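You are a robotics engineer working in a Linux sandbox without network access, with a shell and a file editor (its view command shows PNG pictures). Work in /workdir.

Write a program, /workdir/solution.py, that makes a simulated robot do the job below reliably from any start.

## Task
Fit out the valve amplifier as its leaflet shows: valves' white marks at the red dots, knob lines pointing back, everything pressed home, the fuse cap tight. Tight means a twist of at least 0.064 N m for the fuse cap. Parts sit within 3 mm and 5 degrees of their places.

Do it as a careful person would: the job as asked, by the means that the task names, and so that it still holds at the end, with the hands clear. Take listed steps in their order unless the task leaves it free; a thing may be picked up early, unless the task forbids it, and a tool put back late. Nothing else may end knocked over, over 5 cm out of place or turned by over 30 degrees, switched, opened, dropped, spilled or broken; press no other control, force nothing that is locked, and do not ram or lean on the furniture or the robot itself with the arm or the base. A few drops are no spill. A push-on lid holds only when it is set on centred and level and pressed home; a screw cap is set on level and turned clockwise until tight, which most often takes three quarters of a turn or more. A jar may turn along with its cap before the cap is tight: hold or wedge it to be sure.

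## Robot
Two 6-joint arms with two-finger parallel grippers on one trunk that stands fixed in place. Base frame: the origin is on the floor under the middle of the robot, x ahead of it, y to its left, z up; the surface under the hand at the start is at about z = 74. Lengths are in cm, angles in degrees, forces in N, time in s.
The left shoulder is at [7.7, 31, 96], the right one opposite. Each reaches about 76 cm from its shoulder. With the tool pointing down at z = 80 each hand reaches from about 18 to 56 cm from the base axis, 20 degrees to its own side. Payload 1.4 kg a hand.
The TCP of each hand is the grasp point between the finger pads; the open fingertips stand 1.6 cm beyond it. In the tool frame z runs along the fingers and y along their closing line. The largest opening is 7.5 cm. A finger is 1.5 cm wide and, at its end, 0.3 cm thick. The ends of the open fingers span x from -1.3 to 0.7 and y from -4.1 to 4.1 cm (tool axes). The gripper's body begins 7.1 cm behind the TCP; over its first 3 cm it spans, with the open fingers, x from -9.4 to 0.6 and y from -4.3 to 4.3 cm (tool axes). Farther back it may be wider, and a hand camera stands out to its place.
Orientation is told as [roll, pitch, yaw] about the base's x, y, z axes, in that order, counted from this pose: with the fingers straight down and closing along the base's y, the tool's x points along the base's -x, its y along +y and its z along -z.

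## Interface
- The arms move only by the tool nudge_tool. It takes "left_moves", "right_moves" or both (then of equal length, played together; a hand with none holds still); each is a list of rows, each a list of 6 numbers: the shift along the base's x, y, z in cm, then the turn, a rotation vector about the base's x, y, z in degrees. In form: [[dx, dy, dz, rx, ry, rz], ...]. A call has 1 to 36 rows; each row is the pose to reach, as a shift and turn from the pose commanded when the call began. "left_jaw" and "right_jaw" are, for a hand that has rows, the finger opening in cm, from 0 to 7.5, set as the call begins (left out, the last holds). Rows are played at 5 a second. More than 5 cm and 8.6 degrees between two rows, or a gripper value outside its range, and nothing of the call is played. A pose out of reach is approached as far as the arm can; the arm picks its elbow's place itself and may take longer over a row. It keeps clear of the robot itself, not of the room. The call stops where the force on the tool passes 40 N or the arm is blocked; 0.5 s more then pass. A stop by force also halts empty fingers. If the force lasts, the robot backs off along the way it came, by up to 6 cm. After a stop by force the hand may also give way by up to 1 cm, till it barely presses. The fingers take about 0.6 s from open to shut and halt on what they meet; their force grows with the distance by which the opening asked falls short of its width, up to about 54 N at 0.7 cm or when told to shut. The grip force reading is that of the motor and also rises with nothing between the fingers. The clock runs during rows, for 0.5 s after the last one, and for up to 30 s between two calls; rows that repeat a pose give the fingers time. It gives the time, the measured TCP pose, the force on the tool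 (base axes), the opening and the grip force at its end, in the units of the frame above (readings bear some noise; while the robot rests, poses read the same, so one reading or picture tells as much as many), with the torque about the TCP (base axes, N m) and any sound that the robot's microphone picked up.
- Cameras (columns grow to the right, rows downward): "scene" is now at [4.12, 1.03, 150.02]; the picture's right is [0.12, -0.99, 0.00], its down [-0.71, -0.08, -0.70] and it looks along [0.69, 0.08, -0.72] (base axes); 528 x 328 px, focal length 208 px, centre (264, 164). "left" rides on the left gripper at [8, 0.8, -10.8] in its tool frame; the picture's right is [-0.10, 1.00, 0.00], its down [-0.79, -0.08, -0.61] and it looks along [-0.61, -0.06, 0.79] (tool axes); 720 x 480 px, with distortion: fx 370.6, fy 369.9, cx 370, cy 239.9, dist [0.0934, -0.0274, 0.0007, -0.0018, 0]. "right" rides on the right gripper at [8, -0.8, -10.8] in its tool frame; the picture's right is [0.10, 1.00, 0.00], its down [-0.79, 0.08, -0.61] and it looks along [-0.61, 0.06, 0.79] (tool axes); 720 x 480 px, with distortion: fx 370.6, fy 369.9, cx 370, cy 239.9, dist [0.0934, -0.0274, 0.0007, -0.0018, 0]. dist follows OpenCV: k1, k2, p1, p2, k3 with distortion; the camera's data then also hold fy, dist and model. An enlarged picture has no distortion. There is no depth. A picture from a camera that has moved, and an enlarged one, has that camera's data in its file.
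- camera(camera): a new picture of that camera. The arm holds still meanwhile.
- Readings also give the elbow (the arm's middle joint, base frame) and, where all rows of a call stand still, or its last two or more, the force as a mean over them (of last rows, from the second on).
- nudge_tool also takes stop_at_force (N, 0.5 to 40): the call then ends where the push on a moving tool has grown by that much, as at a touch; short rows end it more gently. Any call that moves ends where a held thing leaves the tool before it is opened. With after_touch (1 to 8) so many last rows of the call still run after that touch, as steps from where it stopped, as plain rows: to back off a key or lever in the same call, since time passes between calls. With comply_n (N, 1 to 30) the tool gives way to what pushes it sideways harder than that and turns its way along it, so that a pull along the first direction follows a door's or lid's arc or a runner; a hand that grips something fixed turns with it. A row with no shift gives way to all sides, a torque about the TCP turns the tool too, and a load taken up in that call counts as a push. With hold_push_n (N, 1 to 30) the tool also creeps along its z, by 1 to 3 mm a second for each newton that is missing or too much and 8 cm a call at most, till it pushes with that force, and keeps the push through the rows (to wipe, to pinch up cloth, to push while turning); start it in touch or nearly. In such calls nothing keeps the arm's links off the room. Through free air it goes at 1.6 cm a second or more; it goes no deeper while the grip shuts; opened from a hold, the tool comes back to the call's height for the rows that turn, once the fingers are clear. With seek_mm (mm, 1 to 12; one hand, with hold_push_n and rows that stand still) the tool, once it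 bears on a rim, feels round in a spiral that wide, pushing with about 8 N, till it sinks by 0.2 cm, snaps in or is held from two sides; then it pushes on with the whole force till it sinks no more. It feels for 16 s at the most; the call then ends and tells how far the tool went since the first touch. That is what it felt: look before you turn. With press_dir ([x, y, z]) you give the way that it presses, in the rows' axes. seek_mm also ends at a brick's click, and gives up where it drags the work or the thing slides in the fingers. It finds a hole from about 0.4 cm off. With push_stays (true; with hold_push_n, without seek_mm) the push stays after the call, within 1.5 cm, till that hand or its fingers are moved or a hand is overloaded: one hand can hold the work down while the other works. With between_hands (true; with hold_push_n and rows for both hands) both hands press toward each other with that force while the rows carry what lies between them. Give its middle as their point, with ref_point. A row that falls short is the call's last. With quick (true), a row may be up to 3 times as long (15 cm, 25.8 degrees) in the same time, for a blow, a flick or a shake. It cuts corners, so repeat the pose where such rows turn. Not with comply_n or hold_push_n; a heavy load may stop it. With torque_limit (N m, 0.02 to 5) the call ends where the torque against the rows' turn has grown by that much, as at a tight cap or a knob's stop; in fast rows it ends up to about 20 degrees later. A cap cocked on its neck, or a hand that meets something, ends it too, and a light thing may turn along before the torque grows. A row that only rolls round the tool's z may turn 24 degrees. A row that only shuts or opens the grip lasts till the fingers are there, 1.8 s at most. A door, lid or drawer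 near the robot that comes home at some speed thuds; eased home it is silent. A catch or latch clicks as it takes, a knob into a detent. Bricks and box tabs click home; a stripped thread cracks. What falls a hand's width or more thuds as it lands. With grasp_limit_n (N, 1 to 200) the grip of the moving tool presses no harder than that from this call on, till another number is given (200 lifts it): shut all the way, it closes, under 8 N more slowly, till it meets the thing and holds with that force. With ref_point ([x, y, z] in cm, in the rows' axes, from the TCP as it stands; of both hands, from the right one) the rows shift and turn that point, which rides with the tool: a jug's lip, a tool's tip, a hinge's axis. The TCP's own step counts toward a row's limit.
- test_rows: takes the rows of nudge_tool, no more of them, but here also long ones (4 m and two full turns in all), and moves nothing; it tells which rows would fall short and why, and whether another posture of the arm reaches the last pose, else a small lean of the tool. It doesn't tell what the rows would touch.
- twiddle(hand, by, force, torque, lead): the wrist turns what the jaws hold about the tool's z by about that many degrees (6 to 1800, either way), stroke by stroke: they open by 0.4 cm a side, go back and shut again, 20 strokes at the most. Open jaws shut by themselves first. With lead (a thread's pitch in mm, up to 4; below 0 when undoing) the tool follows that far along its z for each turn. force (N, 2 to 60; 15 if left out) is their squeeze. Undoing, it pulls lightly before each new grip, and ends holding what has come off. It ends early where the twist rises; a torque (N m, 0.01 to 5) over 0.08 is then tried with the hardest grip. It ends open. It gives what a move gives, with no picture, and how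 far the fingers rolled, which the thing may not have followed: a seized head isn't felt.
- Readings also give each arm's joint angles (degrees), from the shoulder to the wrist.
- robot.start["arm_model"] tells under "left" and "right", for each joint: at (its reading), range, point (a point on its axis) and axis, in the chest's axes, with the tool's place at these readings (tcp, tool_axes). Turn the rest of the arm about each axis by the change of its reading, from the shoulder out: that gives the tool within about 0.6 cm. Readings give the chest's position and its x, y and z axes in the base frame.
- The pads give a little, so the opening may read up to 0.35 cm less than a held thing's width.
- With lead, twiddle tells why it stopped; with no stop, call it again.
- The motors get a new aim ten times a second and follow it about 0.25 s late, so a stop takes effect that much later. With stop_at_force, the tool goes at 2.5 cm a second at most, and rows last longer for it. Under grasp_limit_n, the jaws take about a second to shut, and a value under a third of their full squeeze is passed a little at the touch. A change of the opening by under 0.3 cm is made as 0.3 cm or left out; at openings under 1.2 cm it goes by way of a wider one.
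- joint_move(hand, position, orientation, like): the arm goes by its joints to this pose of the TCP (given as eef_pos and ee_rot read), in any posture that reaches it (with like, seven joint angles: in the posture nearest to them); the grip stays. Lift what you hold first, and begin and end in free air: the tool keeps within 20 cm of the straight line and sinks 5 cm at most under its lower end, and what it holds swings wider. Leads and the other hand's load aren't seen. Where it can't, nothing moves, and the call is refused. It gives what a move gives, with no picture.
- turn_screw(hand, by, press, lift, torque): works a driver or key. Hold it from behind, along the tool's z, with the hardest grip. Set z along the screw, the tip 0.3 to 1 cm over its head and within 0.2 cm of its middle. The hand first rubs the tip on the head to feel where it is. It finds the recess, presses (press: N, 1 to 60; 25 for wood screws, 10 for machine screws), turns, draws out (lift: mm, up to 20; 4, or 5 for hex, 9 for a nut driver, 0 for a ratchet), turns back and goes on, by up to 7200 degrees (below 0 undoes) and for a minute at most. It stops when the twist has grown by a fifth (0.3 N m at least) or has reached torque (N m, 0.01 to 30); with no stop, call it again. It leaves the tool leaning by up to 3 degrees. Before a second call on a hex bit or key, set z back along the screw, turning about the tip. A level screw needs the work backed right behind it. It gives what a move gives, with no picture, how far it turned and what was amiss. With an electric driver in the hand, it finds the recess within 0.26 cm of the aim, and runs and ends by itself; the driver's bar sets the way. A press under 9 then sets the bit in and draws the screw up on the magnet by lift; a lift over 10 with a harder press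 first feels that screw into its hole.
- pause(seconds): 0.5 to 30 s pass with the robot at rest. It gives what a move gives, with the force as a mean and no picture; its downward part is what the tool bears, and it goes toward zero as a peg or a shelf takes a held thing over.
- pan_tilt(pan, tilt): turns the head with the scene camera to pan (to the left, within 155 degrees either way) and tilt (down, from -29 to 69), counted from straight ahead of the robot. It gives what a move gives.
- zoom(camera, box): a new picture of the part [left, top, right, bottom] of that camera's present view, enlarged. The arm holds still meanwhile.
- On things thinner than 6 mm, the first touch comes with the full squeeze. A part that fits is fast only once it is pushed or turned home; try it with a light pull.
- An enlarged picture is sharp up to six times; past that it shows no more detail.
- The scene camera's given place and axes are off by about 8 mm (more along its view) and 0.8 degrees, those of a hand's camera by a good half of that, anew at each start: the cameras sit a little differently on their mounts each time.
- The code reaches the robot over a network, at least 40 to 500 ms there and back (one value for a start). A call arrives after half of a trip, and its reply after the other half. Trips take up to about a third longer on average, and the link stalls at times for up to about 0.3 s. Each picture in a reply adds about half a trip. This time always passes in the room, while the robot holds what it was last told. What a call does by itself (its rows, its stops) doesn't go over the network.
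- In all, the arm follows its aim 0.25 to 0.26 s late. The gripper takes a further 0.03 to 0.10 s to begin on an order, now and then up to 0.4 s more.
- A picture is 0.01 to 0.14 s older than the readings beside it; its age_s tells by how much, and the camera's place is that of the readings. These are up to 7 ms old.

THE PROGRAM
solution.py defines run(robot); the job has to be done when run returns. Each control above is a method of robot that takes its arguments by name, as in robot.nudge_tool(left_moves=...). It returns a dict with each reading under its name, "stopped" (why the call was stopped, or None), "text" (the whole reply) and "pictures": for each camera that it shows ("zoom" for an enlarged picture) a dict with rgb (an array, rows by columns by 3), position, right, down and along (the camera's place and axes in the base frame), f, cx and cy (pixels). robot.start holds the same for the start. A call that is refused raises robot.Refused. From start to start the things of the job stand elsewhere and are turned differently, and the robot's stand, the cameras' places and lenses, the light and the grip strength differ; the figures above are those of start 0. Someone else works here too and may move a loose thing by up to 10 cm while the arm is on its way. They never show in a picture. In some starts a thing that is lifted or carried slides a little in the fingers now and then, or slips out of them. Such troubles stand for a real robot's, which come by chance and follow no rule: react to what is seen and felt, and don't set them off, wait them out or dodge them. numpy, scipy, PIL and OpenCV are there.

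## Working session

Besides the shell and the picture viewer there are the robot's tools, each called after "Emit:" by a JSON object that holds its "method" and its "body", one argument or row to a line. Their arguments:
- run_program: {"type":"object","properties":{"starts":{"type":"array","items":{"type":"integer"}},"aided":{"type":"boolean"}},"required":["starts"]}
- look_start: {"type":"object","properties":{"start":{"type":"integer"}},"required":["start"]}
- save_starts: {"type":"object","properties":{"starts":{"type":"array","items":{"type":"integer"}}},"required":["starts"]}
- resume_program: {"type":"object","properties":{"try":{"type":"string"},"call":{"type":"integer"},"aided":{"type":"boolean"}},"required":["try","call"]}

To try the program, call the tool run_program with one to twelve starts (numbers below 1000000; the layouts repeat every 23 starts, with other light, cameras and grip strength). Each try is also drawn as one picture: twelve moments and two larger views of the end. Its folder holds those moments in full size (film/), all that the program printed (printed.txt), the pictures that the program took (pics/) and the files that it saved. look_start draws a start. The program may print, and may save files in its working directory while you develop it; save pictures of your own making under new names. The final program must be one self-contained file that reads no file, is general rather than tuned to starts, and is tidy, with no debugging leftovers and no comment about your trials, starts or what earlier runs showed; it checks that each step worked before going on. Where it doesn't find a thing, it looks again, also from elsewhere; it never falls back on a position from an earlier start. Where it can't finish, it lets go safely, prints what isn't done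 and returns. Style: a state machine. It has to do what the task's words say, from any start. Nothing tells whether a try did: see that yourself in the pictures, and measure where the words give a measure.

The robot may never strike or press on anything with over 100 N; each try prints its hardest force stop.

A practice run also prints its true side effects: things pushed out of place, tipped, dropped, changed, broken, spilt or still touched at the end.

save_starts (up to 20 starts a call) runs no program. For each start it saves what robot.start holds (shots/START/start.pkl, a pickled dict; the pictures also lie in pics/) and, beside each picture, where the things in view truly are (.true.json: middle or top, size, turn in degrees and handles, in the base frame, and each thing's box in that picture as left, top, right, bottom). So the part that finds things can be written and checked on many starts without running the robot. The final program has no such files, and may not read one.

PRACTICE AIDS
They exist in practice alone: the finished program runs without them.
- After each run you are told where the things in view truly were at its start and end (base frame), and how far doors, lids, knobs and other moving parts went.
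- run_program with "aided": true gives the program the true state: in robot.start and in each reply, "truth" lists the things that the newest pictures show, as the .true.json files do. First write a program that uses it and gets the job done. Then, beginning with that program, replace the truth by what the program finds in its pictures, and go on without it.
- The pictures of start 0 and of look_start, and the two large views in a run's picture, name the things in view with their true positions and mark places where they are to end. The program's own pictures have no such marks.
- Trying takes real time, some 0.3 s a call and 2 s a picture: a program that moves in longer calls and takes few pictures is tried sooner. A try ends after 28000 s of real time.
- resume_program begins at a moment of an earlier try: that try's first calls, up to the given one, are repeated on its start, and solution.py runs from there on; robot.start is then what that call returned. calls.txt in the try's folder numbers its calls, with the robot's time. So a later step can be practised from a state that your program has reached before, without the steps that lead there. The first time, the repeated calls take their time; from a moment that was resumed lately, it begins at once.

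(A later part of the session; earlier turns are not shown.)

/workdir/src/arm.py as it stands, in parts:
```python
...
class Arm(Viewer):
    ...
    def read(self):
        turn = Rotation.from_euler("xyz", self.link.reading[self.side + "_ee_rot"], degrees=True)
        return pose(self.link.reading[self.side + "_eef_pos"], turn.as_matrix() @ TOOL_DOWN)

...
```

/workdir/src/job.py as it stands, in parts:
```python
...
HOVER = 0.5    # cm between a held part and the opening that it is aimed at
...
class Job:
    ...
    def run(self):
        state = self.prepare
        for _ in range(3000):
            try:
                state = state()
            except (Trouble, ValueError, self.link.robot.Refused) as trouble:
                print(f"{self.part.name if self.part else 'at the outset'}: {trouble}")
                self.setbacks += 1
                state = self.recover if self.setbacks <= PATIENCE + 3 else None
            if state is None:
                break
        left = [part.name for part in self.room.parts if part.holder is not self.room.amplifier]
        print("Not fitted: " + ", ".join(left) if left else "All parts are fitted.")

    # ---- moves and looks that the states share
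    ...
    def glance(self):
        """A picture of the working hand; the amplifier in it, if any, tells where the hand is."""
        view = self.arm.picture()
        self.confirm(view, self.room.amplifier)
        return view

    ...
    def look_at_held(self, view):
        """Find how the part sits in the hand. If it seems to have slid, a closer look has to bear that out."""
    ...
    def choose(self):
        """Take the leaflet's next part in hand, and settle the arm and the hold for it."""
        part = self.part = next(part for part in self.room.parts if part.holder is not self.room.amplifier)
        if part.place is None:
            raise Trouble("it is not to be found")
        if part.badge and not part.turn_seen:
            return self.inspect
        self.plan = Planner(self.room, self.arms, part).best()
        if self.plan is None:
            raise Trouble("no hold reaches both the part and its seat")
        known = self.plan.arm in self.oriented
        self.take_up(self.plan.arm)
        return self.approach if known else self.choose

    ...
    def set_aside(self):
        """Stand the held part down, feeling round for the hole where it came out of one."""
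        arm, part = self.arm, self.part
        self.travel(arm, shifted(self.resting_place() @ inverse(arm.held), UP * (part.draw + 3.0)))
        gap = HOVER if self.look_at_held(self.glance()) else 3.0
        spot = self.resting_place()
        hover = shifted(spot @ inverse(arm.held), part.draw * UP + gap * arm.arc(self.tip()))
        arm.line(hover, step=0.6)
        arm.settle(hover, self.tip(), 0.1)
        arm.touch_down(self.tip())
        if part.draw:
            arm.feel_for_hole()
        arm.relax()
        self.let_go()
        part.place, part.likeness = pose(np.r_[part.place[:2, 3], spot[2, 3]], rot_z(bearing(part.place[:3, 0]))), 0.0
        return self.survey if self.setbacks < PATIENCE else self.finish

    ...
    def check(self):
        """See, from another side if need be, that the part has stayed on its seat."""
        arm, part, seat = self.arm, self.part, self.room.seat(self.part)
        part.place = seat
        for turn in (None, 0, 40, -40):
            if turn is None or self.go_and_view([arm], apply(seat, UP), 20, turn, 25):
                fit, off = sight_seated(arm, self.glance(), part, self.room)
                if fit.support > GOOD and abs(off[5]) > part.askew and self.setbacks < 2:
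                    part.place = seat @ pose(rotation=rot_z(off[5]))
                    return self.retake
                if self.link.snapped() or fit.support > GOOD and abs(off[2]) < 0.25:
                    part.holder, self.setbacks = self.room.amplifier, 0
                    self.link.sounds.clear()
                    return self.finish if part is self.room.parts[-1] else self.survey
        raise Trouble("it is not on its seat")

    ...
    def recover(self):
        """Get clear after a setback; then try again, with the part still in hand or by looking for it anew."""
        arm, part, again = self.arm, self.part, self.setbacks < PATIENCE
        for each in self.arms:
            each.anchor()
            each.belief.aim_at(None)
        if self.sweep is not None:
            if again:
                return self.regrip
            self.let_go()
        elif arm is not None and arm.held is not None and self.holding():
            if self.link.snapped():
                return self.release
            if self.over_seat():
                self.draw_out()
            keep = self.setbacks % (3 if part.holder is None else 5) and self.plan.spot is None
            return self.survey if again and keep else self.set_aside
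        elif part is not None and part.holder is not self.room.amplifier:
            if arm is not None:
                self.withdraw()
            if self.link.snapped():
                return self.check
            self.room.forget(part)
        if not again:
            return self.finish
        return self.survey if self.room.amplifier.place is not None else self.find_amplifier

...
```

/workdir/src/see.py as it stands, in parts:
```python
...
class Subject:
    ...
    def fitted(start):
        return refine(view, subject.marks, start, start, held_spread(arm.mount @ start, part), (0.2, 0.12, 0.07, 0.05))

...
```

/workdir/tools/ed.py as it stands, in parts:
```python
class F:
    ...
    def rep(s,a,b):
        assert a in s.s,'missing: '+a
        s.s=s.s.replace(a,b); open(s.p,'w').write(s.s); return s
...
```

```bash
cd /workdir && cat src/parts.py
```

```text
RED, GOLD, WOOD, BLUE, DARK, BRIGHT = range(6)


class Badge:
    """A white stripe that shows how a round thing is turned: (x, z) points along it, and half its angle."""

    def __init__(self, points, half):
        self.points, self.half = np.insert(np.array(points, float), 1, 0.0, axis=1), int(half)

    def shown(self, eye, solids):
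        """How much of the stripe the eye would see, for every tenth degree by which the thing may be turned."""
        points = np.concatenate([self.points @ rot_z(angle).T for angle in range(0, 360, 10)])
        return ndimage.minimum_filter1d(1 - hidden(points, eye, solids).reshape(36, -1).mean(axis=1), 3, mode="wrap")

    def turn(self, view, T, solids):
        """By how many degrees the thing at T has to be turned for its stripe to match the picture, or None."""
        points = np.array([self.points @ rot_z(angle).T for angle in range(360)])
        pixels = view.project(apply(T, points))
        seen = ~hidden(points.reshape(-1, 3), inverse(T)[:3, 3], solids).reshape(360, -1) & view.contains(pixels)
        colours = np.log(view.sample(pixels) + 8)
        shade = seen * (2 * colours.min(axis=-1) - colours.max(axis=-1))

        def mean(offset, reach):
            sums = np.array([shade.sum(axis=1), seen.sum(axis=1)], float)
            total, count = np.roll(ndimage.uniform_filter1d(sums, 2 * reach + 1, mode="wrap"), -offset, axis=1)
            return np.where(count > 0.3 * len(self.points), total / np.maximum(count, 0.01), np.nan)

        contrast = np.nan_to_num(mean(0, self.half - 1) - np.maximum(mean(self.half + 5, 3), mean(-self.half - 5, 3)))
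        across, along = np.gradient(pixels.mean(axis=1), axis=0), pixels[:, -1] - pixels[:, 0]
        area = np.abs(across[:, 0] * along[:, 1] - across[:, 1] * along[:, 0])
        contrast[area < 0.28 * area.max()] = 0.0
        best = int(contrast.argmax())
        rival = contrast[np.abs(wrap(np.arange(360) - best)) > 2 * self.half].max()
        return float(wrap(best)) if contrast[best] > max(0.35, 1.5 * rival) else None


class Swatch:
    """Points of a thing that have one colour, and points round them that have not."""

    def __init__(self, colour, inside, outside):
        self.colour, self.points = colour, np.r_[inside, outside]
        self.weights = np.r_[np.full(len(inside), 1 / len(inside)), np.full(len(outside), -1 / len(outside))]


def circle(radius, height, count=12):
    angle = np.linspace(0, 2 * np.pi, count, endpoint=False)
    return np.c_[radius * np.cos(angle), radius * np.sin(angle), np.full(count, height)]


def lattice(xs, ys, height):
    return np.array([(x, y, height) for x in xs for y in ys], float)


class Thing:
    """Something that can be fitted to a picture, by the circles and outlines of its round body."""
    angular = False      # whether its outline changes as it turns
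    badge = None         # the stripe that shows the turn of a round thing, where that matters
    turn_seen = False    # whether this stripe has been seen
    rings = ()           # sharp circular edges, as (radius, height)
    flanks = ()          # sharp outlines, as pairs of (radius, height)
    spacing = 0.12       # distance between marks along an edge
    enough = 35          # marks that have to be in view for it to be measured
    swatches = ()        # its colours, by which it is told from afar
    grain = 0.3          # step of a search for these colours
    yaws = (0,)          # turns that this search tries
    stands = 0.0         # height of its frame over the table where it is laid out
    holder = None        # the block in which it stands, or the amplifier once it is fitted
    place = None         # its pose in the base frame, once it is found
    former = None        # the point at which it stood before it went missing
    likeness = 0.0       # how well the head last saw its colours at its place

    def details(self, eye):
        return Marks()

    def match(self, view, T, screens):
        """1 if the picture shows that this thing and not one of a like shape is at T, -1 if another, 0 if unsure."""
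        return 1

    def marks(self, eye, screens):
        """The marks that can be seen from the eye (own frame) past the screens."""
        marks = self.details(eye)
        for ring in self.rings:
            marks += ring_marks(*ring, self.spacing)
        for flank in self.flanks:
            marks += flank_marks(*flank, eye, self.spacing)
        return marks[~hidden(marks.points, eye, [(self.opaque, np.eye(4), -0.04)] + screens)]


class Amplifier(Thing):
    name, angular, grain, yaws = "amplifier", True, 1.2, range(-90, 91, 10)
    body = Box((-8.7, -13.2, 0), (8.7, 13.2, PLATE))
    swatches = (Swatch(BRIGHT, lattice((-7, -4, -1, 2), range(-10, 11, 4), PLATE),
                       np.r_[lattice((-10.5, 6.5), range(-10, 11, 4), PLATE), lattice((-6, -2, 2), (-14, 14), PLATE)]),
                Swatch(DARK, lattice((-8.5,), range(-10, 11, 2), PLATE / 2),
                       lattice((-6.5, -11.5), range(-10, 11, 4), 2.5)))

    def __init__(self, valves):
        self.valves = valves

    def marks(self, eye, screens):
        """Its own marks, and the collars of the valves that hide so many of these once they are fitted."""
        marks = amplifier_marks(eye, screens)
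        for valve in self.valves:
            if valve.holder is self:
                collar = valve.collar_marks(eye - valve.seat[:3, 3]).moved(valve.seat)
                solids = [(shape, at, -0.09 if shape is valve.body else margin) for shape, at, margin in screens]
                marks += collar[~hidden(collar.points, eye, solids)]
        return marks


class Block(Thing):
    """A wooden block in which parts stand."""
    angular = True

    def __init__(self, name, depth, width, height, holes):
        self.name, self.holes = name, holes
        self.clear()
        self.body = self.opaque = Box((-depth / 2, -width / 2, 0), (depth / 2, width / 2, height))
        self.grain, self.yaws = depth / 16 + 0.1, range(-45, 45, 10) if depth == width else range(-90, 90, 15)
        shares = np.linspace(-0.5, 0.5, 5)
        rim = np.r_[lattice(shares, (-0.5, 0.5), 0), lattice((-0.5, 0.5), shares[1:-1], 0)]
        self.swatches = (Swatch(WOOD, rim * (depth - 1.4, width - 1.4, 0) + UP * height,
                                rim * (depth + 3, width + 3, 0) + UP * height / 2),)

    def clear(self):
        """Forget what stands in which hole."""
        self.unknown = list(self.holes)          # holes whose parts have not shown their stripes yet
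        self.evidence = collections.Counter()    # how much speaks for each pair of part and hole
        self.stand_ins = []                      # solids for those of these holes that may hold an unknown part

    def details(self, eye):
        (x, y, z), marks = self.body.high, Marks()
        corners = [(x, y), (-x, y), (-x, -y), (x, -y)]
        for first, second in zip(corners, corners[1:] + corners[:1]):
            for start, end in (((*first, 0), (*second, 0)), ((*first, z), (*second, z)), ((*first, 0), (*first, z))):
                marks += line_marks(start, end, x / 10)
        return marks


class Part(Thing):
    """A loose part. Its frame lies in the middle of its underside, x toward the amplifier's back when fitted."""
    hangs = 0.0          # how far it reaches below its frame
    draw = 0.0           # how far it sticks in the block that holds it
    pad = (-0.3, 0.0, 0.8)
    squeeze = 40.0
    leeway = 0.08        # how far off it may be aimed at its opening
    probes = (0.5, 1.2)  # how far beyond that opening the hand is sent to try it
    shove = 0.0          # force that it takes to get it into that opening
    askew = 180.0        # turn on its seat beyond which it is set on anew
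    fastening = "press"  # the state that makes it fast
    faint = False        # whether it is better found by its block than by itself
    leans = range(10, 56, 5)
    turns = range(-90, 91, 10)

    def __init__(self, name, profile, seat, gates, grip_height):
        self.name, self.seat = name, pose(seat)
        self.body = self.opaque = Lathe(profile)
        self.gates, self.grip_height = gates, grip_height
        self.width = 2 * float(self.body.radius_at(grip_height))
        self.shoulder = self.body.z[self.body.r >= self.width / 2].max()    # the highest point that is as wide as this
        self.standoff = self.body.top - grip_height + 3.5

    @property
    def guide(self):
        """The thing that the hand steers by on its way to the part."""
        return self.holder if self.faint and self.holder is not None else self

    def hold(self, heading, lean, back=0.0):
        """The tool's pose in the part's frame, drawn back along the fingers by so much."""
        R = hand_rotation(heading, lean)
        return pose(vec(0, 0, self.grip_height) - R @ (self.pad + back * UP), R)

    def further_turn(self, view, T):
        """By how many degrees an enlarged picture shows the part turned from T, where its edges tell too little."""
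        return 0.0

    def skin(self):
        """Points round the part, with room below it for a slide in the fingers."""
        heights = np.linspace(-self.hangs - 1.0, self.body.top, 5)
        return np.concatenate([circle(self.body.radius, z, 8) for z in heights])


class Valve(Part):
    stands, hangs, draw, pad, enough = 2.0, 1.4, 1.4, (0.0, 0.0, 0.0), 100
    turns, probes, shove = range(-50, 51, 10), (0.5,), 14.0
    badge = Badge([(-1.48, z) for z in np.linspace(0.4, 1.7, 6)], 8.2)

    def __init__(self, name, colour, height, collar, disc, bulbous):
        self.glass, self.collar, self.colour = [(1.4, 2.3), (1.4, height - 1.35)], collar, colour
        if bulbous:
            self.glass = [(1.35, 2.3), (1.74, 0.425 * height), (1.9, 0.617 * height), (1.36, 0.797 * height),
                          (1.36, height - 1.22)]
        profile = [(1.46, 0), (1.46, collar), *self.glass, (1.1, height - 0.45), (0.5, height)]
        super().__init__(name, profile, (0, SOCKET_Y[name], SOCKET_TOP), (1.45,), 0.59 * height if bulbous else 5.0)
        self.opaque = Lathe([(1.46, 0), (1.46, collar), (0.5, collar), (0.5, 3.0), (0.85, 3.0), (0.85, disc),
                             (1.15, disc), (1.15, height - 0.75), (0.5, height - 0.15)])
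        self.rings = ((1.46, 0.0), (1.46, collar), (1.362, collar), (1.16, disc))
        self.flanks = (((1.46, 0.05), (1.46, 2.05)), *zip(self.glass, self.glass[1:]))

    def match(self, view, T, screens):
        """Valves are told apart by the colour of their collars."""
        eye, points = inverse(T)[:3, 3], np.concatenate([circle(1.46, z, 36) for z in (0.6, 1.0, 1.4)])
        points = points[(unit(eye - points) * unit(points * (1, 1, 0))).sum(axis=1) > 0.2]
        pixels = view.project(apply(T, points[~hidden(points, eye, screens)]))
        pixels = pixels[view.contains(pixels)]
        if len(pixels) < 18:
            return 0
        red, green, blue = np.log(np.median(view.sample(pixels), axis=0) + 6)
        shown = {RED: red > green + 0.65, BLUE: blue > green + 0.15, DARK: blue < green < red < green + 0.5}
        return 1 if shown[self.colour] else -int(any(shown.values()))

    def collar_marks(self, eye):
        marks = flank_marks((1.45, 0.1), (1.45, 2.0), eye, self.spacing)
        for y, z in ((-0.21, 0.01), (0.21, self.collar + 0.04)):
            marks += ring_marks(1.41, z, self.spacing) + line_marks((-1.474, y, 0.25), (-1.474, y, 1.85), self.spacing)
        return marks

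    def details(self, eye):
        marks = dome_marks(*self.glass[-1], self.body.top, eye)
        for side in (-1, 1):
            marks += line_marks((-1.474, side * 0.21, 0.25), (-1.474, side * 0.21, 1.85), 0.08)
            pin = vec(-0.6, side * 0.595, 0)
            marks += flank_marks((0.184, -1.27), (0.184, 0), eye - pin, 0.1).moved(pose(pin))
        for z in (0.18, self.collar - 0.18):
            marks += line_marks((-1.474, -0.15, z), (-1.474, 0.15, z), 0.08)
        return marks


class Shield(Part):
    pad, spacing, enough, fastening = (0.0, 0.0, 0.0), 0.2, 50, "slide"
    rings = ((2.05, 0.0), (2.0, 9.6), (0.78, 9.6))
    flanks = (((2.05, 0.1), (2.05, 9.4)),)
    swatches = (Swatch(DARK, circle(0.3, 9.6, 4), circle(1.4, 9.6)),)

    def __init__(self):
        super().__init__("shield", [(2.05, 0), (2.05, 9.6)], (0, SOCKET_Y["driver"], PLATE), (9.1, 1.7), 6.6)


class Fuse(Part):
    stands, draw, squeeze, spacing, fastening, faint = 0.4, 1.2, 25.0, 0.05, "lower", True
    leans = range(-30, 56, 5)
    rings = ((0.3175, 0.055), (0.263, 0.61), (0.3175, 2.645), (0.263, 3.2))
    flanks = (((0.3175, 0.08), (0.3175, 0.52)), ((0.292, 0.7), (0.292, 2.5)), ((0.3175, 2.68), (0.3175, 3.12)))

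    def __init__(self):
        super().__init__("fuse", [(0.3175, 0), (0.3175, 3.2)], (FRONT_ROW, HOLDER_Y, PLATE), (2.13,), 2.75)
        self.opaque = Lathe([(0.26, 0), (0.3175, 0.055), (0.3175, 0.55), (0.26, 0.61), (0, 0.61), (0, 2.59),
                             (0.26, 2.59), (0.3175, 2.645), (0.3175, 3.145), (0.26, 3.2)])


class Cap(Part):
    fastening, leans, enough = "set_on", (35, 40), 27
    rings = ((0.98, 0.0), (0.91, 2.2))
    flanks = (((0.99, 0.05), (0.99, 2.05)),)
    swatches = (Swatch(DARK, circle(0.65, 1.1, 8), circle(2.4, 1.1)),)

    def __init__(self):
        super().__init__("fuse cap", [(1.0, 0), (1.0, 2.2)], (FRONT_ROW, HOLDER_Y, PLATE + 1.3), (0.83,), 1.55)


class Knob(Part):
    spacing, enough, squeeze, askew = 0.07, 55, 50.0, 3.7

    def __init__(self, name, radius, colour):
        skirt, self.face = 1.1 * radius, 0.9 * radius
        profile = [(skirt, 0), (skirt, 0.2), (radius, 0.35), (radius, 1.76), (self.face, 1.9)]
        super().__init__(name, profile, (FRONT_ROW, DIALS[name][0], PLATE + 0.3), (1.3,), 1.4)
        self.swatches = (Swatch(colour, circle(0.65 * radius, 1.0, 8), circle(radius + 1.4, 1.0)),)
        self.badge = Badge([(x * self.face, 1.92) for x in np.linspace(0.45, 0.9, 6)], 7.0 / self.face)
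        self.rings, self.flanks = ((skirt, 0.0), (self.face, 1.9)), (((radius - 0.02, 0.5), (radius - 0.02, 1.7)),)

    def details(self, eye):
        """The outline of the line, which is a raised bar: the top of its far side and the foot of its near side."""
        near = math.copysign(0.085, eye[1])
        return sum((line_marks((0.2, y, z), (self.face - 0.05, y, z), 0.05) for y, z in ((-near, 1.926), (near, 1.9))),
                   Marks())

    def further_turn(self, view, T):
        """The small turn at which the bar's top and near side, each of any colour, best explain the picture."""
        points = lattice(self.face * np.linspace(0.3, 0.8, 25), np.linspace(-0.25, 0.25, 51), 1.92)
        pixels, eye = view.project(apply(T, points)), inverse(T)[:3, 3] - points.mean(axis=0)
        along, across = unit(pixels[-1] - pixels[50]), pixels[50] - pixels[0]
        blur, colours = 0.92 / abs(np.linalg.det([along, across])), view.sample(pixels)

        def misfit(turn):
            y = np.sign(eye[1]) * (points[:, 1] - points[:, 0] * math.radians(turn))
            steps = special.erf((y[:, None] - (-0.08, 0.08, 0.08 + 0.02 * abs(eye[1]) / eye[2])) / blur)
            shapes = np.c_[np.diff(steps), points]
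            return np.square(colours - shapes @ np.linalg.lstsq(shapes, colours, rcond=None)[0]).sum()

        turn = min(np.linspace(-8, 8, 81), key=misfit)
        return turn if abs(turn) < 7.5 else 0.0


def parts_in_order():
    return [Valve("rectifier", RED, 8.7, 2.087, 7.15, True), Valve("output R", DARK, 9.3, 2.11, 7.5, True),
            Valve("output L", DARK, 9.3, 2.11, 7.5, True), Valve("driver", BLUE, 7.4, 2.16, 6.61, False),
            Shield(), Fuse(), Cap(), Knob("small knob", 1.05, RED), Knob("large knob", 1.45, GOLD)]


# The robot's own base plate, in the base frame, and an arm's first two joints, round its foot.
ROBOT_PLATE = Box((-8.2, -43.2, 79.8), (16.2, 43.2, 86.2))
SHOULDER = Lathe([(4.3, -10.0), (4.3, -5.0), (6.2, -3.0), (6.2, 7.0)])
# What the hands keep out of, in the amplifier's frame: the bench's side wall, and its back with the leaflets.
WALLS = (Box((-90, -70, -10), (40, -59, 80)), Box((25, -70, 0), (40, 70, 30)))
```

```bash
cd /workdir && cat src/plan.py
```

```text
# ---------------------------------------------------------------- planning

SLACK = 1.4      # cm by which the jaws are opened wider than the part that they go for
SHALLOW = 0.6    # cm by which the fingers reach less far down a part that is only moved aside
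APRON = Box((-30, -20, 0), (-13, 21, 0))    # where parts may be put aside, in front of the amplifier

# How a part is held and where it goes: onto its seat or, with a spot, to that pose on the table.
Plan = collections.namedtuple("Plan", "cost arm lean pick_heading seat_heading spot", defaults=[None])


class Room:
    """What stands on the table, as far as it has been found."""

    def __init__(self):
        self.parts = parts_in_order()
        self.amplifier = Amplifier([part for part in self.parts if isinstance(part, Valve)])
        self.blocks = [Block("valve block", 12.5, 12.5, 2.0, list(itertools.product((-3.6, 3.6), repeat=2))),
                       Block("fuse block", 3.6, 5.0, 1.6, [(0.0, 0.0)])]
        for part in self.parts:
            part.holder = {Valve: self.blocks[0], Fuse: self.blocks[1]}.get(type(part))

    def riders(self, thing):
        """The parts that stand in a block, or that are fitted to the amplifier."""
        return [part for part in self.parts if part.holder is thing]

    def standing(self):
        """The things that stand on the table itself and matter to what is left to do."""
        return self.blocks + self.riders(None)

    def missing(self):
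        return [thing for thing in self.standing() if thing.place is None]

    def forget(self, thing):
        """Have a thing looked for anew; for a part that stands in a block, that block."""
        thing = thing.holder or thing
        thing.likeness = 0.0
        thing.former = thing.former if thing.place is None else thing.place[:3, 3]
        for each in [thing] + self.riders(thing):
            each.place, each.turn_seen = None, False
        if thing in self.blocks:
            thing.clear()

    def furniture(self, without=None):
        """The amplifier's and the blocks' solids."""
        found = [(block.body, block.place) for block in self.blocks if block is not without and block.place is not None]
        if without is not self.amplifier and self.amplifier.place is not None:
            found += [(shape, self.amplifier.place @ at) for shape, at in FITTINGS + CHASSIS]
        return found

    def loose(self, without=None):
        parts = [(part.body, part.place) for part in self.parts if part is not without and part.place is not None]
        return parts + [solid for block in self.blocks for solid in block.stand_ins]

    def solids(self, without=None):
        walls = [(wall, self.amplifier.place) for wall in WALLS if self.amplifier.place is not None]
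        return self.furniture(without) + self.loose(without) + walls

    def has_room_for(self, thing, place):
        """Whether a thing could stand there, clear of the amplifier and the blocks."""
        return all(shape.distance(apply(inverse(at), place[:3, 3] + UP)) > thing.body.high[0] - 0.6
                   for shape, at in self.furniture(without=thing))

    def screens(self, thing, place=None):
        """What may hide a thing, each with the margin by which it does. No other part shares its place."""
        loose = [(shape, at, 0.08) for shape, at in self.loose(thing)
                 if place is None or np.linalg.norm((at - place)[:3, 3]) > 1.0]
        return [(*solid, -0.06) for solid in self.furniture(thing)] + loose + [(ROBOT_PLATE, np.eye(4), 0.3)]

    def seat(self, part):
        return self.amplifier.place @ part.seat

    def place_amplifier(self, place):
        self.amplifier.place = place
        for part in self.riders(self.amplifier):
            part.place = self.seat(part)


def behind_plate(points, eye, margin):
    """Which points the robot's own plate may hide from the eye, if it lies up to the margin off its believed place."""
    return hidden(np.atleast_2d(points), eye, [(ROBOT_PLATE, np.eye(4), margin)])


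def own_clearance(arm, q, skin):
    """Gap between the hand and the robot's own body, by which the robot judges its commands."""
    points = apply(arm.kinematics.frames(q)[2], skin)
    return min(ROBOT_PLATE.distance(points).min(), SHOULDER.distance(points - arm.kinematics.foot).min()) - 0.2


def clearance(arm, q, skin, solids):
    """Least gap round the hand in a posture; the fingertips may come closer than the rest."""
    points = apply(arm.belief.tool(q), skin)
    allowance = np.interp(skin[:, 2], (0.0, 1.6), (0.0, 0.6))
    gap = min((points[:, 2] - TABLE + 1.5 * allowance).min(), own_clearance(arm, q, skin))
    for shape, place in solids:
        local = apply(inverse(place), points)
        if (np.maximum(local.min(axis=0) - shape.high, shape.low - local.max(axis=0)) < gap).all():
            gap = min(gap, (shape.distance(local) + allowance).min())
    return gap


def strain(arm, q):
    """How awkward a posture is for the arm: 0 when easy, infinite when it cannot be taken."""
    if q is None:
        return math.inf
    limits = arm.kinematics.limits
    spare = min((q - limits[:, 0]).min(), (limits[:, 1] - q).min(), q[2] - arm.kinematics.crank - 22)
    return math.inf if spare < 4 else 12 / spare + (abs(q[4] - 90) / 50) ** 2


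def awkwardness(arm, tool, skin, solids, close, clear):
    """Cost of working at a pose, which is left by the shifts close, past things, and clear, in the open."""
    cost, gap = 0.0, math.inf
    for k, shift in enumerate([0, *close, *clear]):
        q = arm.belief.joints_for(shifted(tool, shift))
        cost = max(cost, strain(arm, q))
        if cost < math.inf and k <= len(close):
            gap = min(gap, clearance(arm, q, skin, solids))
        if cost == math.inf or gap < 0.1:
            return math.inf
    return cost + 3 * max(0.0, 1.3 - gap) ** 2 / gap ** 0.5


def cheapest(plans):
    possible = [plan for plan in plans if plan is not None and plan.cost < math.inf]
    return min(possible, key=lambda plan: plan.cost, default=None)


class Planner:
    """Finds the arm and the hold that take a part from where it stands to its seat."""

    def __init__(self, room, arms, part):
        self.room, self.arms, self.part = room, arms, part
        self.solids, self.wide = room.solids(without=part), Gripper(part.width + SLACK).skin()
        self.snug = Gripper(part.width + 0.7).skin()
        self.seatings = [Plan(self.seating(arm, lean, turn), arm, lean, turn, turn)
                         for arm, lean, turn in itertools.product(arms, part.leans, part.turns)]
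        self.seatings.sort(key=lambda plan: plan.cost)

    def best(self):
        direct = self.direct()
        if self.part.holder is not None or direct is not None and direct.cost < 5:
            return direct
        return cheapest([direct, self.by_way_of_spot()])

    def seating(self, arm, lean, turn):
        """Cost of a hold at the seat. To press, the command has to lead far beyond where the hand stays."""
        part = self.part
        tool = self.room.seat(part) @ part.hold(turn, lean)
        cost = awkwardness(arm, tool, self.snug, self.solids, [2.5 * UP], [(part.gates[0] + 4) * UP])
        if cost < math.inf and part.fastening in ("press", "slide"):
            q = arm.belief.joints_for(tool)
            for force in (15.0, 28.0):
                led = q + arm.wind_up(q, force, inverse(part.hold(turn, lean))[:3, 3])
                cost += 4 * max(0.0, 0.6 - own_clearance(arm, led, self.snug)) + 10 * (not arm.allows(led))
        return cost + (turn / 70) ** 2 + ((lean - 25) / 20) ** 2

    def picking(self, arm, tool):
        back = -tool[:3, 2]
        return awkwardness(arm, tool, self.wide, self.solids, (3 * UP, 3 * back, 7 * back), (8 * UP, 11 * back))

    def direct(self):
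        """A round part may be taken from any side; one with a stripe only from the side that its seat asks for."""
        part, best, tried = self.part, None, set()
        for plan in self.seatings:
            if plan.cost >= (best.cost if best else math.inf):
                break
            if part.badge or (plan.arm, plan.lean) not in tried:
                tried.add((plan.arm, plan.lean))
                for heading in [plan.seat_heading] if part.badge else range(-180, 180, 15):
                    cost = plan.cost + self.picking(plan.arm, part.place @ part.hold(heading, plan.lean))
                    best = cheapest([best, plan._replace(cost=cost, pick_heading=heading)])
        return best

    def by_top(self, arm, lean, heading, place):
        """A hold on the top of the part while that stands at a place."""
        tool = place @ self.part.hold(heading, lean, SHALLOW)
        cost = awkwardness(arm, tool, self.wide, self.solids, [-k * tool[:3, 2] for k in (2, 4, 7)], ())
        return Plan(cost + (lean / 50) ** 2, arm, lean, heading, heading, place)

    def by_way_of_spot(self):
        """Take the part by its top however that can be done, and stand it where it can be taken for its seat."""
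        holds = [self.by_top(*hold, self.part.place)
                 for hold in itertools.product(self.arms, range(-50, 71, 5), range(-180, 180, 10))]
        while cheapest(holds) and cheapest(self.seatings):
            hold = cheapest(holds)
            plan = self.to_spot(cheapest(self.by_top(hold.arm, hold.lean + lean, hold.pick_heading + turn, hold.spot)
                                         for lean in (-2.5, 0, 2.5) for turn in (-6, -3, 0, 3, 6)))
            if plan is not None:
                return plan
            holds = [other for other in holds
                     if other.arm is not hold.arm or abs(wrap(other.pick_heading - hold.pick_heading)) > 30]
        return None

    def to_spot(self, hold):
        """The plan with the best spot for the part to be stood on in this hold, or None."""
        seating, plans = self.seatings[0], []
        points = [point for point in apply(self.room.amplifier.place, APRON.grid(4.0, 0.0))
                  if all(shape.distance(apply(inverse(at), point + UP)) > 6 for shape, at in self.solids)]
        for point, yaw in itertools.product(points, range(0, 360, 20)):
            plan = self.by_top(hold.arm, hold.lean, hold.pick_heading, pose(point, rot_z(yaw)))
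            if plan.cost < max(3.0, hold.cost + 1):
                again = self.picking(seating.arm, plan.spot @ self.part.hold(seating.seat_heading, seating.lean))
                plans.append(plan._replace(cost=hold.cost + plan.cost + again + seating.cost))
        return cheapest(plans)


def plan_sweep(room, arm, part, plan):
    """The range of headings through which the hand can turn the part on its seat."""
    solids, skin = room.solids(without=part), Gripper(part.width + 1.0).skin()

    def limit(step):
        heading = plan.seat_heading
        while abs(heading - plan.seat_heading) < 60:
            q = arm.belief.joints_for(room.seat(part) @ part.hold(heading + step, plan.lean))
            if strain(arm, q) > 3 or clearance(arm, q, skin, solids) < 0.9:
                break
            heading += step
        return heading

    return limit(-5), limit(5)


def plan_view(room, arms, point, distance, turn, lean_wanted, worth=None):
    """An arm and a pose from which its camera sees the point in the free half of its picture.

    If some places of the eye are worth more than others, worth tells by how much."""
    solids, skin, options = room.solids(), Gripper(7.5).skin(), []
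    facing = bearing(room.amplifier.place[:3, 0]) + turn
    leans = range(lean_wanted - 40, lean_wanted + 31, 10)
    for arm, heading, lean, farther in itertools.product(arms, range(-180, 180, 15), leans, (0, 5, 10)):
        R = hand_rotation(facing + heading, lean)
        eye = point - (distance + farther) * R @ arm.mount[:3, :3] @ unit(vec(0, -0.3, 1))
        tool = pose(eye - R @ arm.mount[:3, 3], R)
        q = arm.belief.joints_for(tool)
        cost = strain(arm, q) + (heading / 45) ** 2 + ((lean - lean_wanted) / 18) ** 2 + farther / 3
        if cost < math.inf:
            options.append((cost - (worth(eye) if worth else 0), len(options), arm, q, tool, eye))
    for _, _, arm, q, tool, eye in sorted(options):
        if not behind_plate(point, eye, 1.0).any() and clearance(arm, q, skin, solids) > 2.5:
            return arm, tool
    return None, None


def plan_route(arm, goal, skin, solids):
    """Postures that lead the hand to the goal with room to spare: straight there, or up and over."""
    first, last = arm.joints, arm.belief.joints_for(goal)
    if last is None:
        return None
    ends = [(arm.belief.tool(q)[:3, 3], clearance(arm, q, skin, solids)) for q in (first, last)]
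    least = min(0.3, ends[0][1] - 0.2, ends[1][1] - 0.2)

    def shortfall(start, end):
        worst = 0.0
        for share in np.linspace(0, 1, 3 + int(np.abs(end - start).max() / 2.5))[1:]:
            q = start + share * (end - start)
            here, gap = arm.belief.tool(q)[:3, 3], clearance(arm, q, skin, solids)
            if gap < least:
                return math.inf
            wanted = min(3.0, *(min(room - 0.15, 1.0) + 0.15 * np.linalg.norm(here - at) for at, room in ends))
            worst = max(worst, wanted - gap)
        return worst

    def exits(q):
        """Ways from a posture up into the open, each with its length."""
        T, found = arm.belief.tool(q), [(0.0, [q])]
        inward = unit((arm.kinematics.foot - T[:3, 3]) * (1, 1, 0))
        for top, back in itertools.product((89, 95, 101, 107), (0, 6, 13, -7)):
            rise = top - T[2, 3]
            way = [arm.belief.joints_for(shifted(T, UP * rise * share + inward * back * share ** 2))
                   for share in (0.33, 0.67, 1.0)]
            if rise > 0 and all(step is not None and arm.allows(step) for step in way):
                found.append((rise + abs(back), [q] + way))
        return found

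    known, best = {}, (math.inf, None)

    def leg(way):
        if id(way) not in known:
            known[id(way)] = max((shortfall(a, b) for a, b in zip(way, way[1:])), default=0.0)
        return known[id(way)]

    options = [(a + b, out, back) for (a, out), (b, back) in itertools.product(exits(first), exits(last))]
    for _, out, back in sorted(options, key=lambda option: option[0]):
        worst = max(leg(out), leg(back))
        if worst < best[0]:
            worst = max(worst, shortfall(out[-1], back[-1]))
        if worst < best[0]:
            best = worst, out[1:] + back[::-1]
        if worst <= 0:
            break
    return best[1]
```

```bash
cd /workdir && cat tools/ed.py && cat > /tmp/e1.py <<'EOF'
exec(open('tools/ed.py').read())
p=F('src/plan.py')
p.rep('''    def missing(self):
''','''    def unfitted(self):
        return [part for part in self.parts if part.holder is not self.amplifier]

    def missing(self):
''')
j=F('src/job.py')
j.rep('''        left = [part.name for part in self.room.parts if part.holder is not self.room.amplifier]
        print("Not fitted: " + ", ".join(left) if left else "All parts are fitted.")
''','''        left = [part.name for part in self.room.unfitted()]
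        print("Not fitted: " + ", ".join(left) if left else "All parts are fitted.")
''')
j.rep('''        part = self.part = next(part for part in self.room.parts if part.holder is not self.room.amplifier)
''','''        part = self.part = self.room.unfitted()[0]
''')
j.rep('''return self.finish if part is self.room.parts[-1] else self.survey''','''return self.survey if self.room.unfitted() else self.finish''')
j.rep('''        if not again:
            return self.finish
''','''        if not again or not self.room.unfitted():
            return self.finish
''')
j.rep('''        gap = HOVER if self.look_at_held(self.glance()) else 3.0
''','''        gap = HOVER + (0.0 if self.look_at_held(self.glance()) else part.body.top - part.grip_height)
''')
EOF
python3 /tmp/e1.py; diff bak/src_054/job.py src/job.py | head -80; cat exp/u.py exp/mv.py exp/r.py
```

```text
class F:
    def __init__(s,p): s.p='/workdir/'+p; s.s=open(s.p).read()
    def rep(s,a,b):
        assert a in s.s,'missing: '+a
        s.s=s.s.replace(a,b); open(s.p,'w').write(s.s); return s
    def between(s,a,b,new):
        i=s.s.index(a); k=s.s.index(b,i) if b else len(s.s); s.s=s.s[:i]+new+s.s[k:]; open(s.p,'w').write(s.s); return s
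37c37
<         left = [part.name for part in self.room.parts if part.holder is not self.room.amplifier]
---
>         left = [part.name for part in self.room.unfitted()]
101c101,103
<         return not in_sight(self.arm, thing, self.room) or sight(self.arm, view, thing, self.room).support > GOOD
---
>         if not in_sight(self.arm, thing, self.room) or sight(self.arm, view, thing, self.room).support > GOOD:
>             return True
>         return thing is not self.room.amplifier and behind_plate(thing.place[:3, 3], self.arm.camera[:3, 3], 1.5).any()
263c265
<         part = self.part = next(part for part in self.room.parts if part.holder is not self.room.amplifier)
---
>         part = self.part = self.room.unfitted()[0]
341c343
<         gap = HOVER if self.look_at_held(self.glance()) else 3.0
---
>         gap = HOVER + (0.0 if self.look_at_held(self.glance()) else part.body.top - part.grip_height)
499c501
<                     return self.finish if part is self.room.parts[-1] else self.survey
---
>                     return self.survey if self.room.unfitted() else self.finish
531c533
<         if not again:
---
>         if not again or not self.room.unfitted():
MOVES={"fuse cap":[(17.5,46,range(0,360,15))],"small knob":[(53,0,range(15,40,5))]}
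UNTIL=lambda j,name: name=="choose" and j.room.parts[7].holder is not None
_best=Planner.best; FORGET=[]
def best(s):
    if MOVES.get(s.part.name):
        x,y,yaws=MOVES[s.part.name].pop(0); plans=[]
        for arm,lean,heading in itertools.product(s.arms,range(-45,56,5),range(-180,180,15) if s.part.badge else (0,)):
            a=min(s.by_top(arm,lean,heading,s.part.place@pose(rotation=rot_z(t))).cost+0*t for t in [0]) if s.part.badge else None
            opts=[(a,0)] if s.part.badge else [(s.by_top(arm,lean,h,s.part.place).cost,h) for h in range(-180,180,15)]
            a,h=min(opts)
            if a<math.inf:
                for yaw in yaws:
                    b=s.by_top(arm,lean,heading+h,pose((x,y,74),rot_z(yaw))); plans.append(b._replace(cost=a+b.cost))
        FORGET.append(s.part); return cheapest(plans)
    return _best(s)
Planner.best=best
_sa=Job.set_aside
def set_aside(j):
    r=_sa(j)
    while FORGET: p=FORGET.pop(); j.room.forget(p); p.former=None
    return r
Job.set_aside=set_aside
def run(robot):
    j=resumed(robot,BLOB)
    for p,f in zip(j.room.parts,parts_in_order()):
        k={a:getattr(p,a) for a in ('place','holder','turn_seen','former','likeness')}; p.__dict__.clear(); p.__dict__.update(f.__dict__); p.__dict__.update(k)
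    j.room.amplifier.valves=j.room.parts[:4]
    for b in j.room.blocks:
        if not hasattr(b,'unknown'):
            b.clear()
            if b.place is not None and b.name=='valve block':
                b.unknown=[h for h in b.holes if any(not p.turn_seen and p.place is not None and np.linalg.norm(apply(b.place,(*h,2))-p.place[:3,3])<2 for p in j.room.riders(b))]
    if isinstance(j.origin,np.ndarray) and j.arm.held is not None: j.origin=(j.arm.belief.joints_for(j.origin@inverse(j.arm.held)),j.arm.held.copy())
    drive(j,STATE)
```

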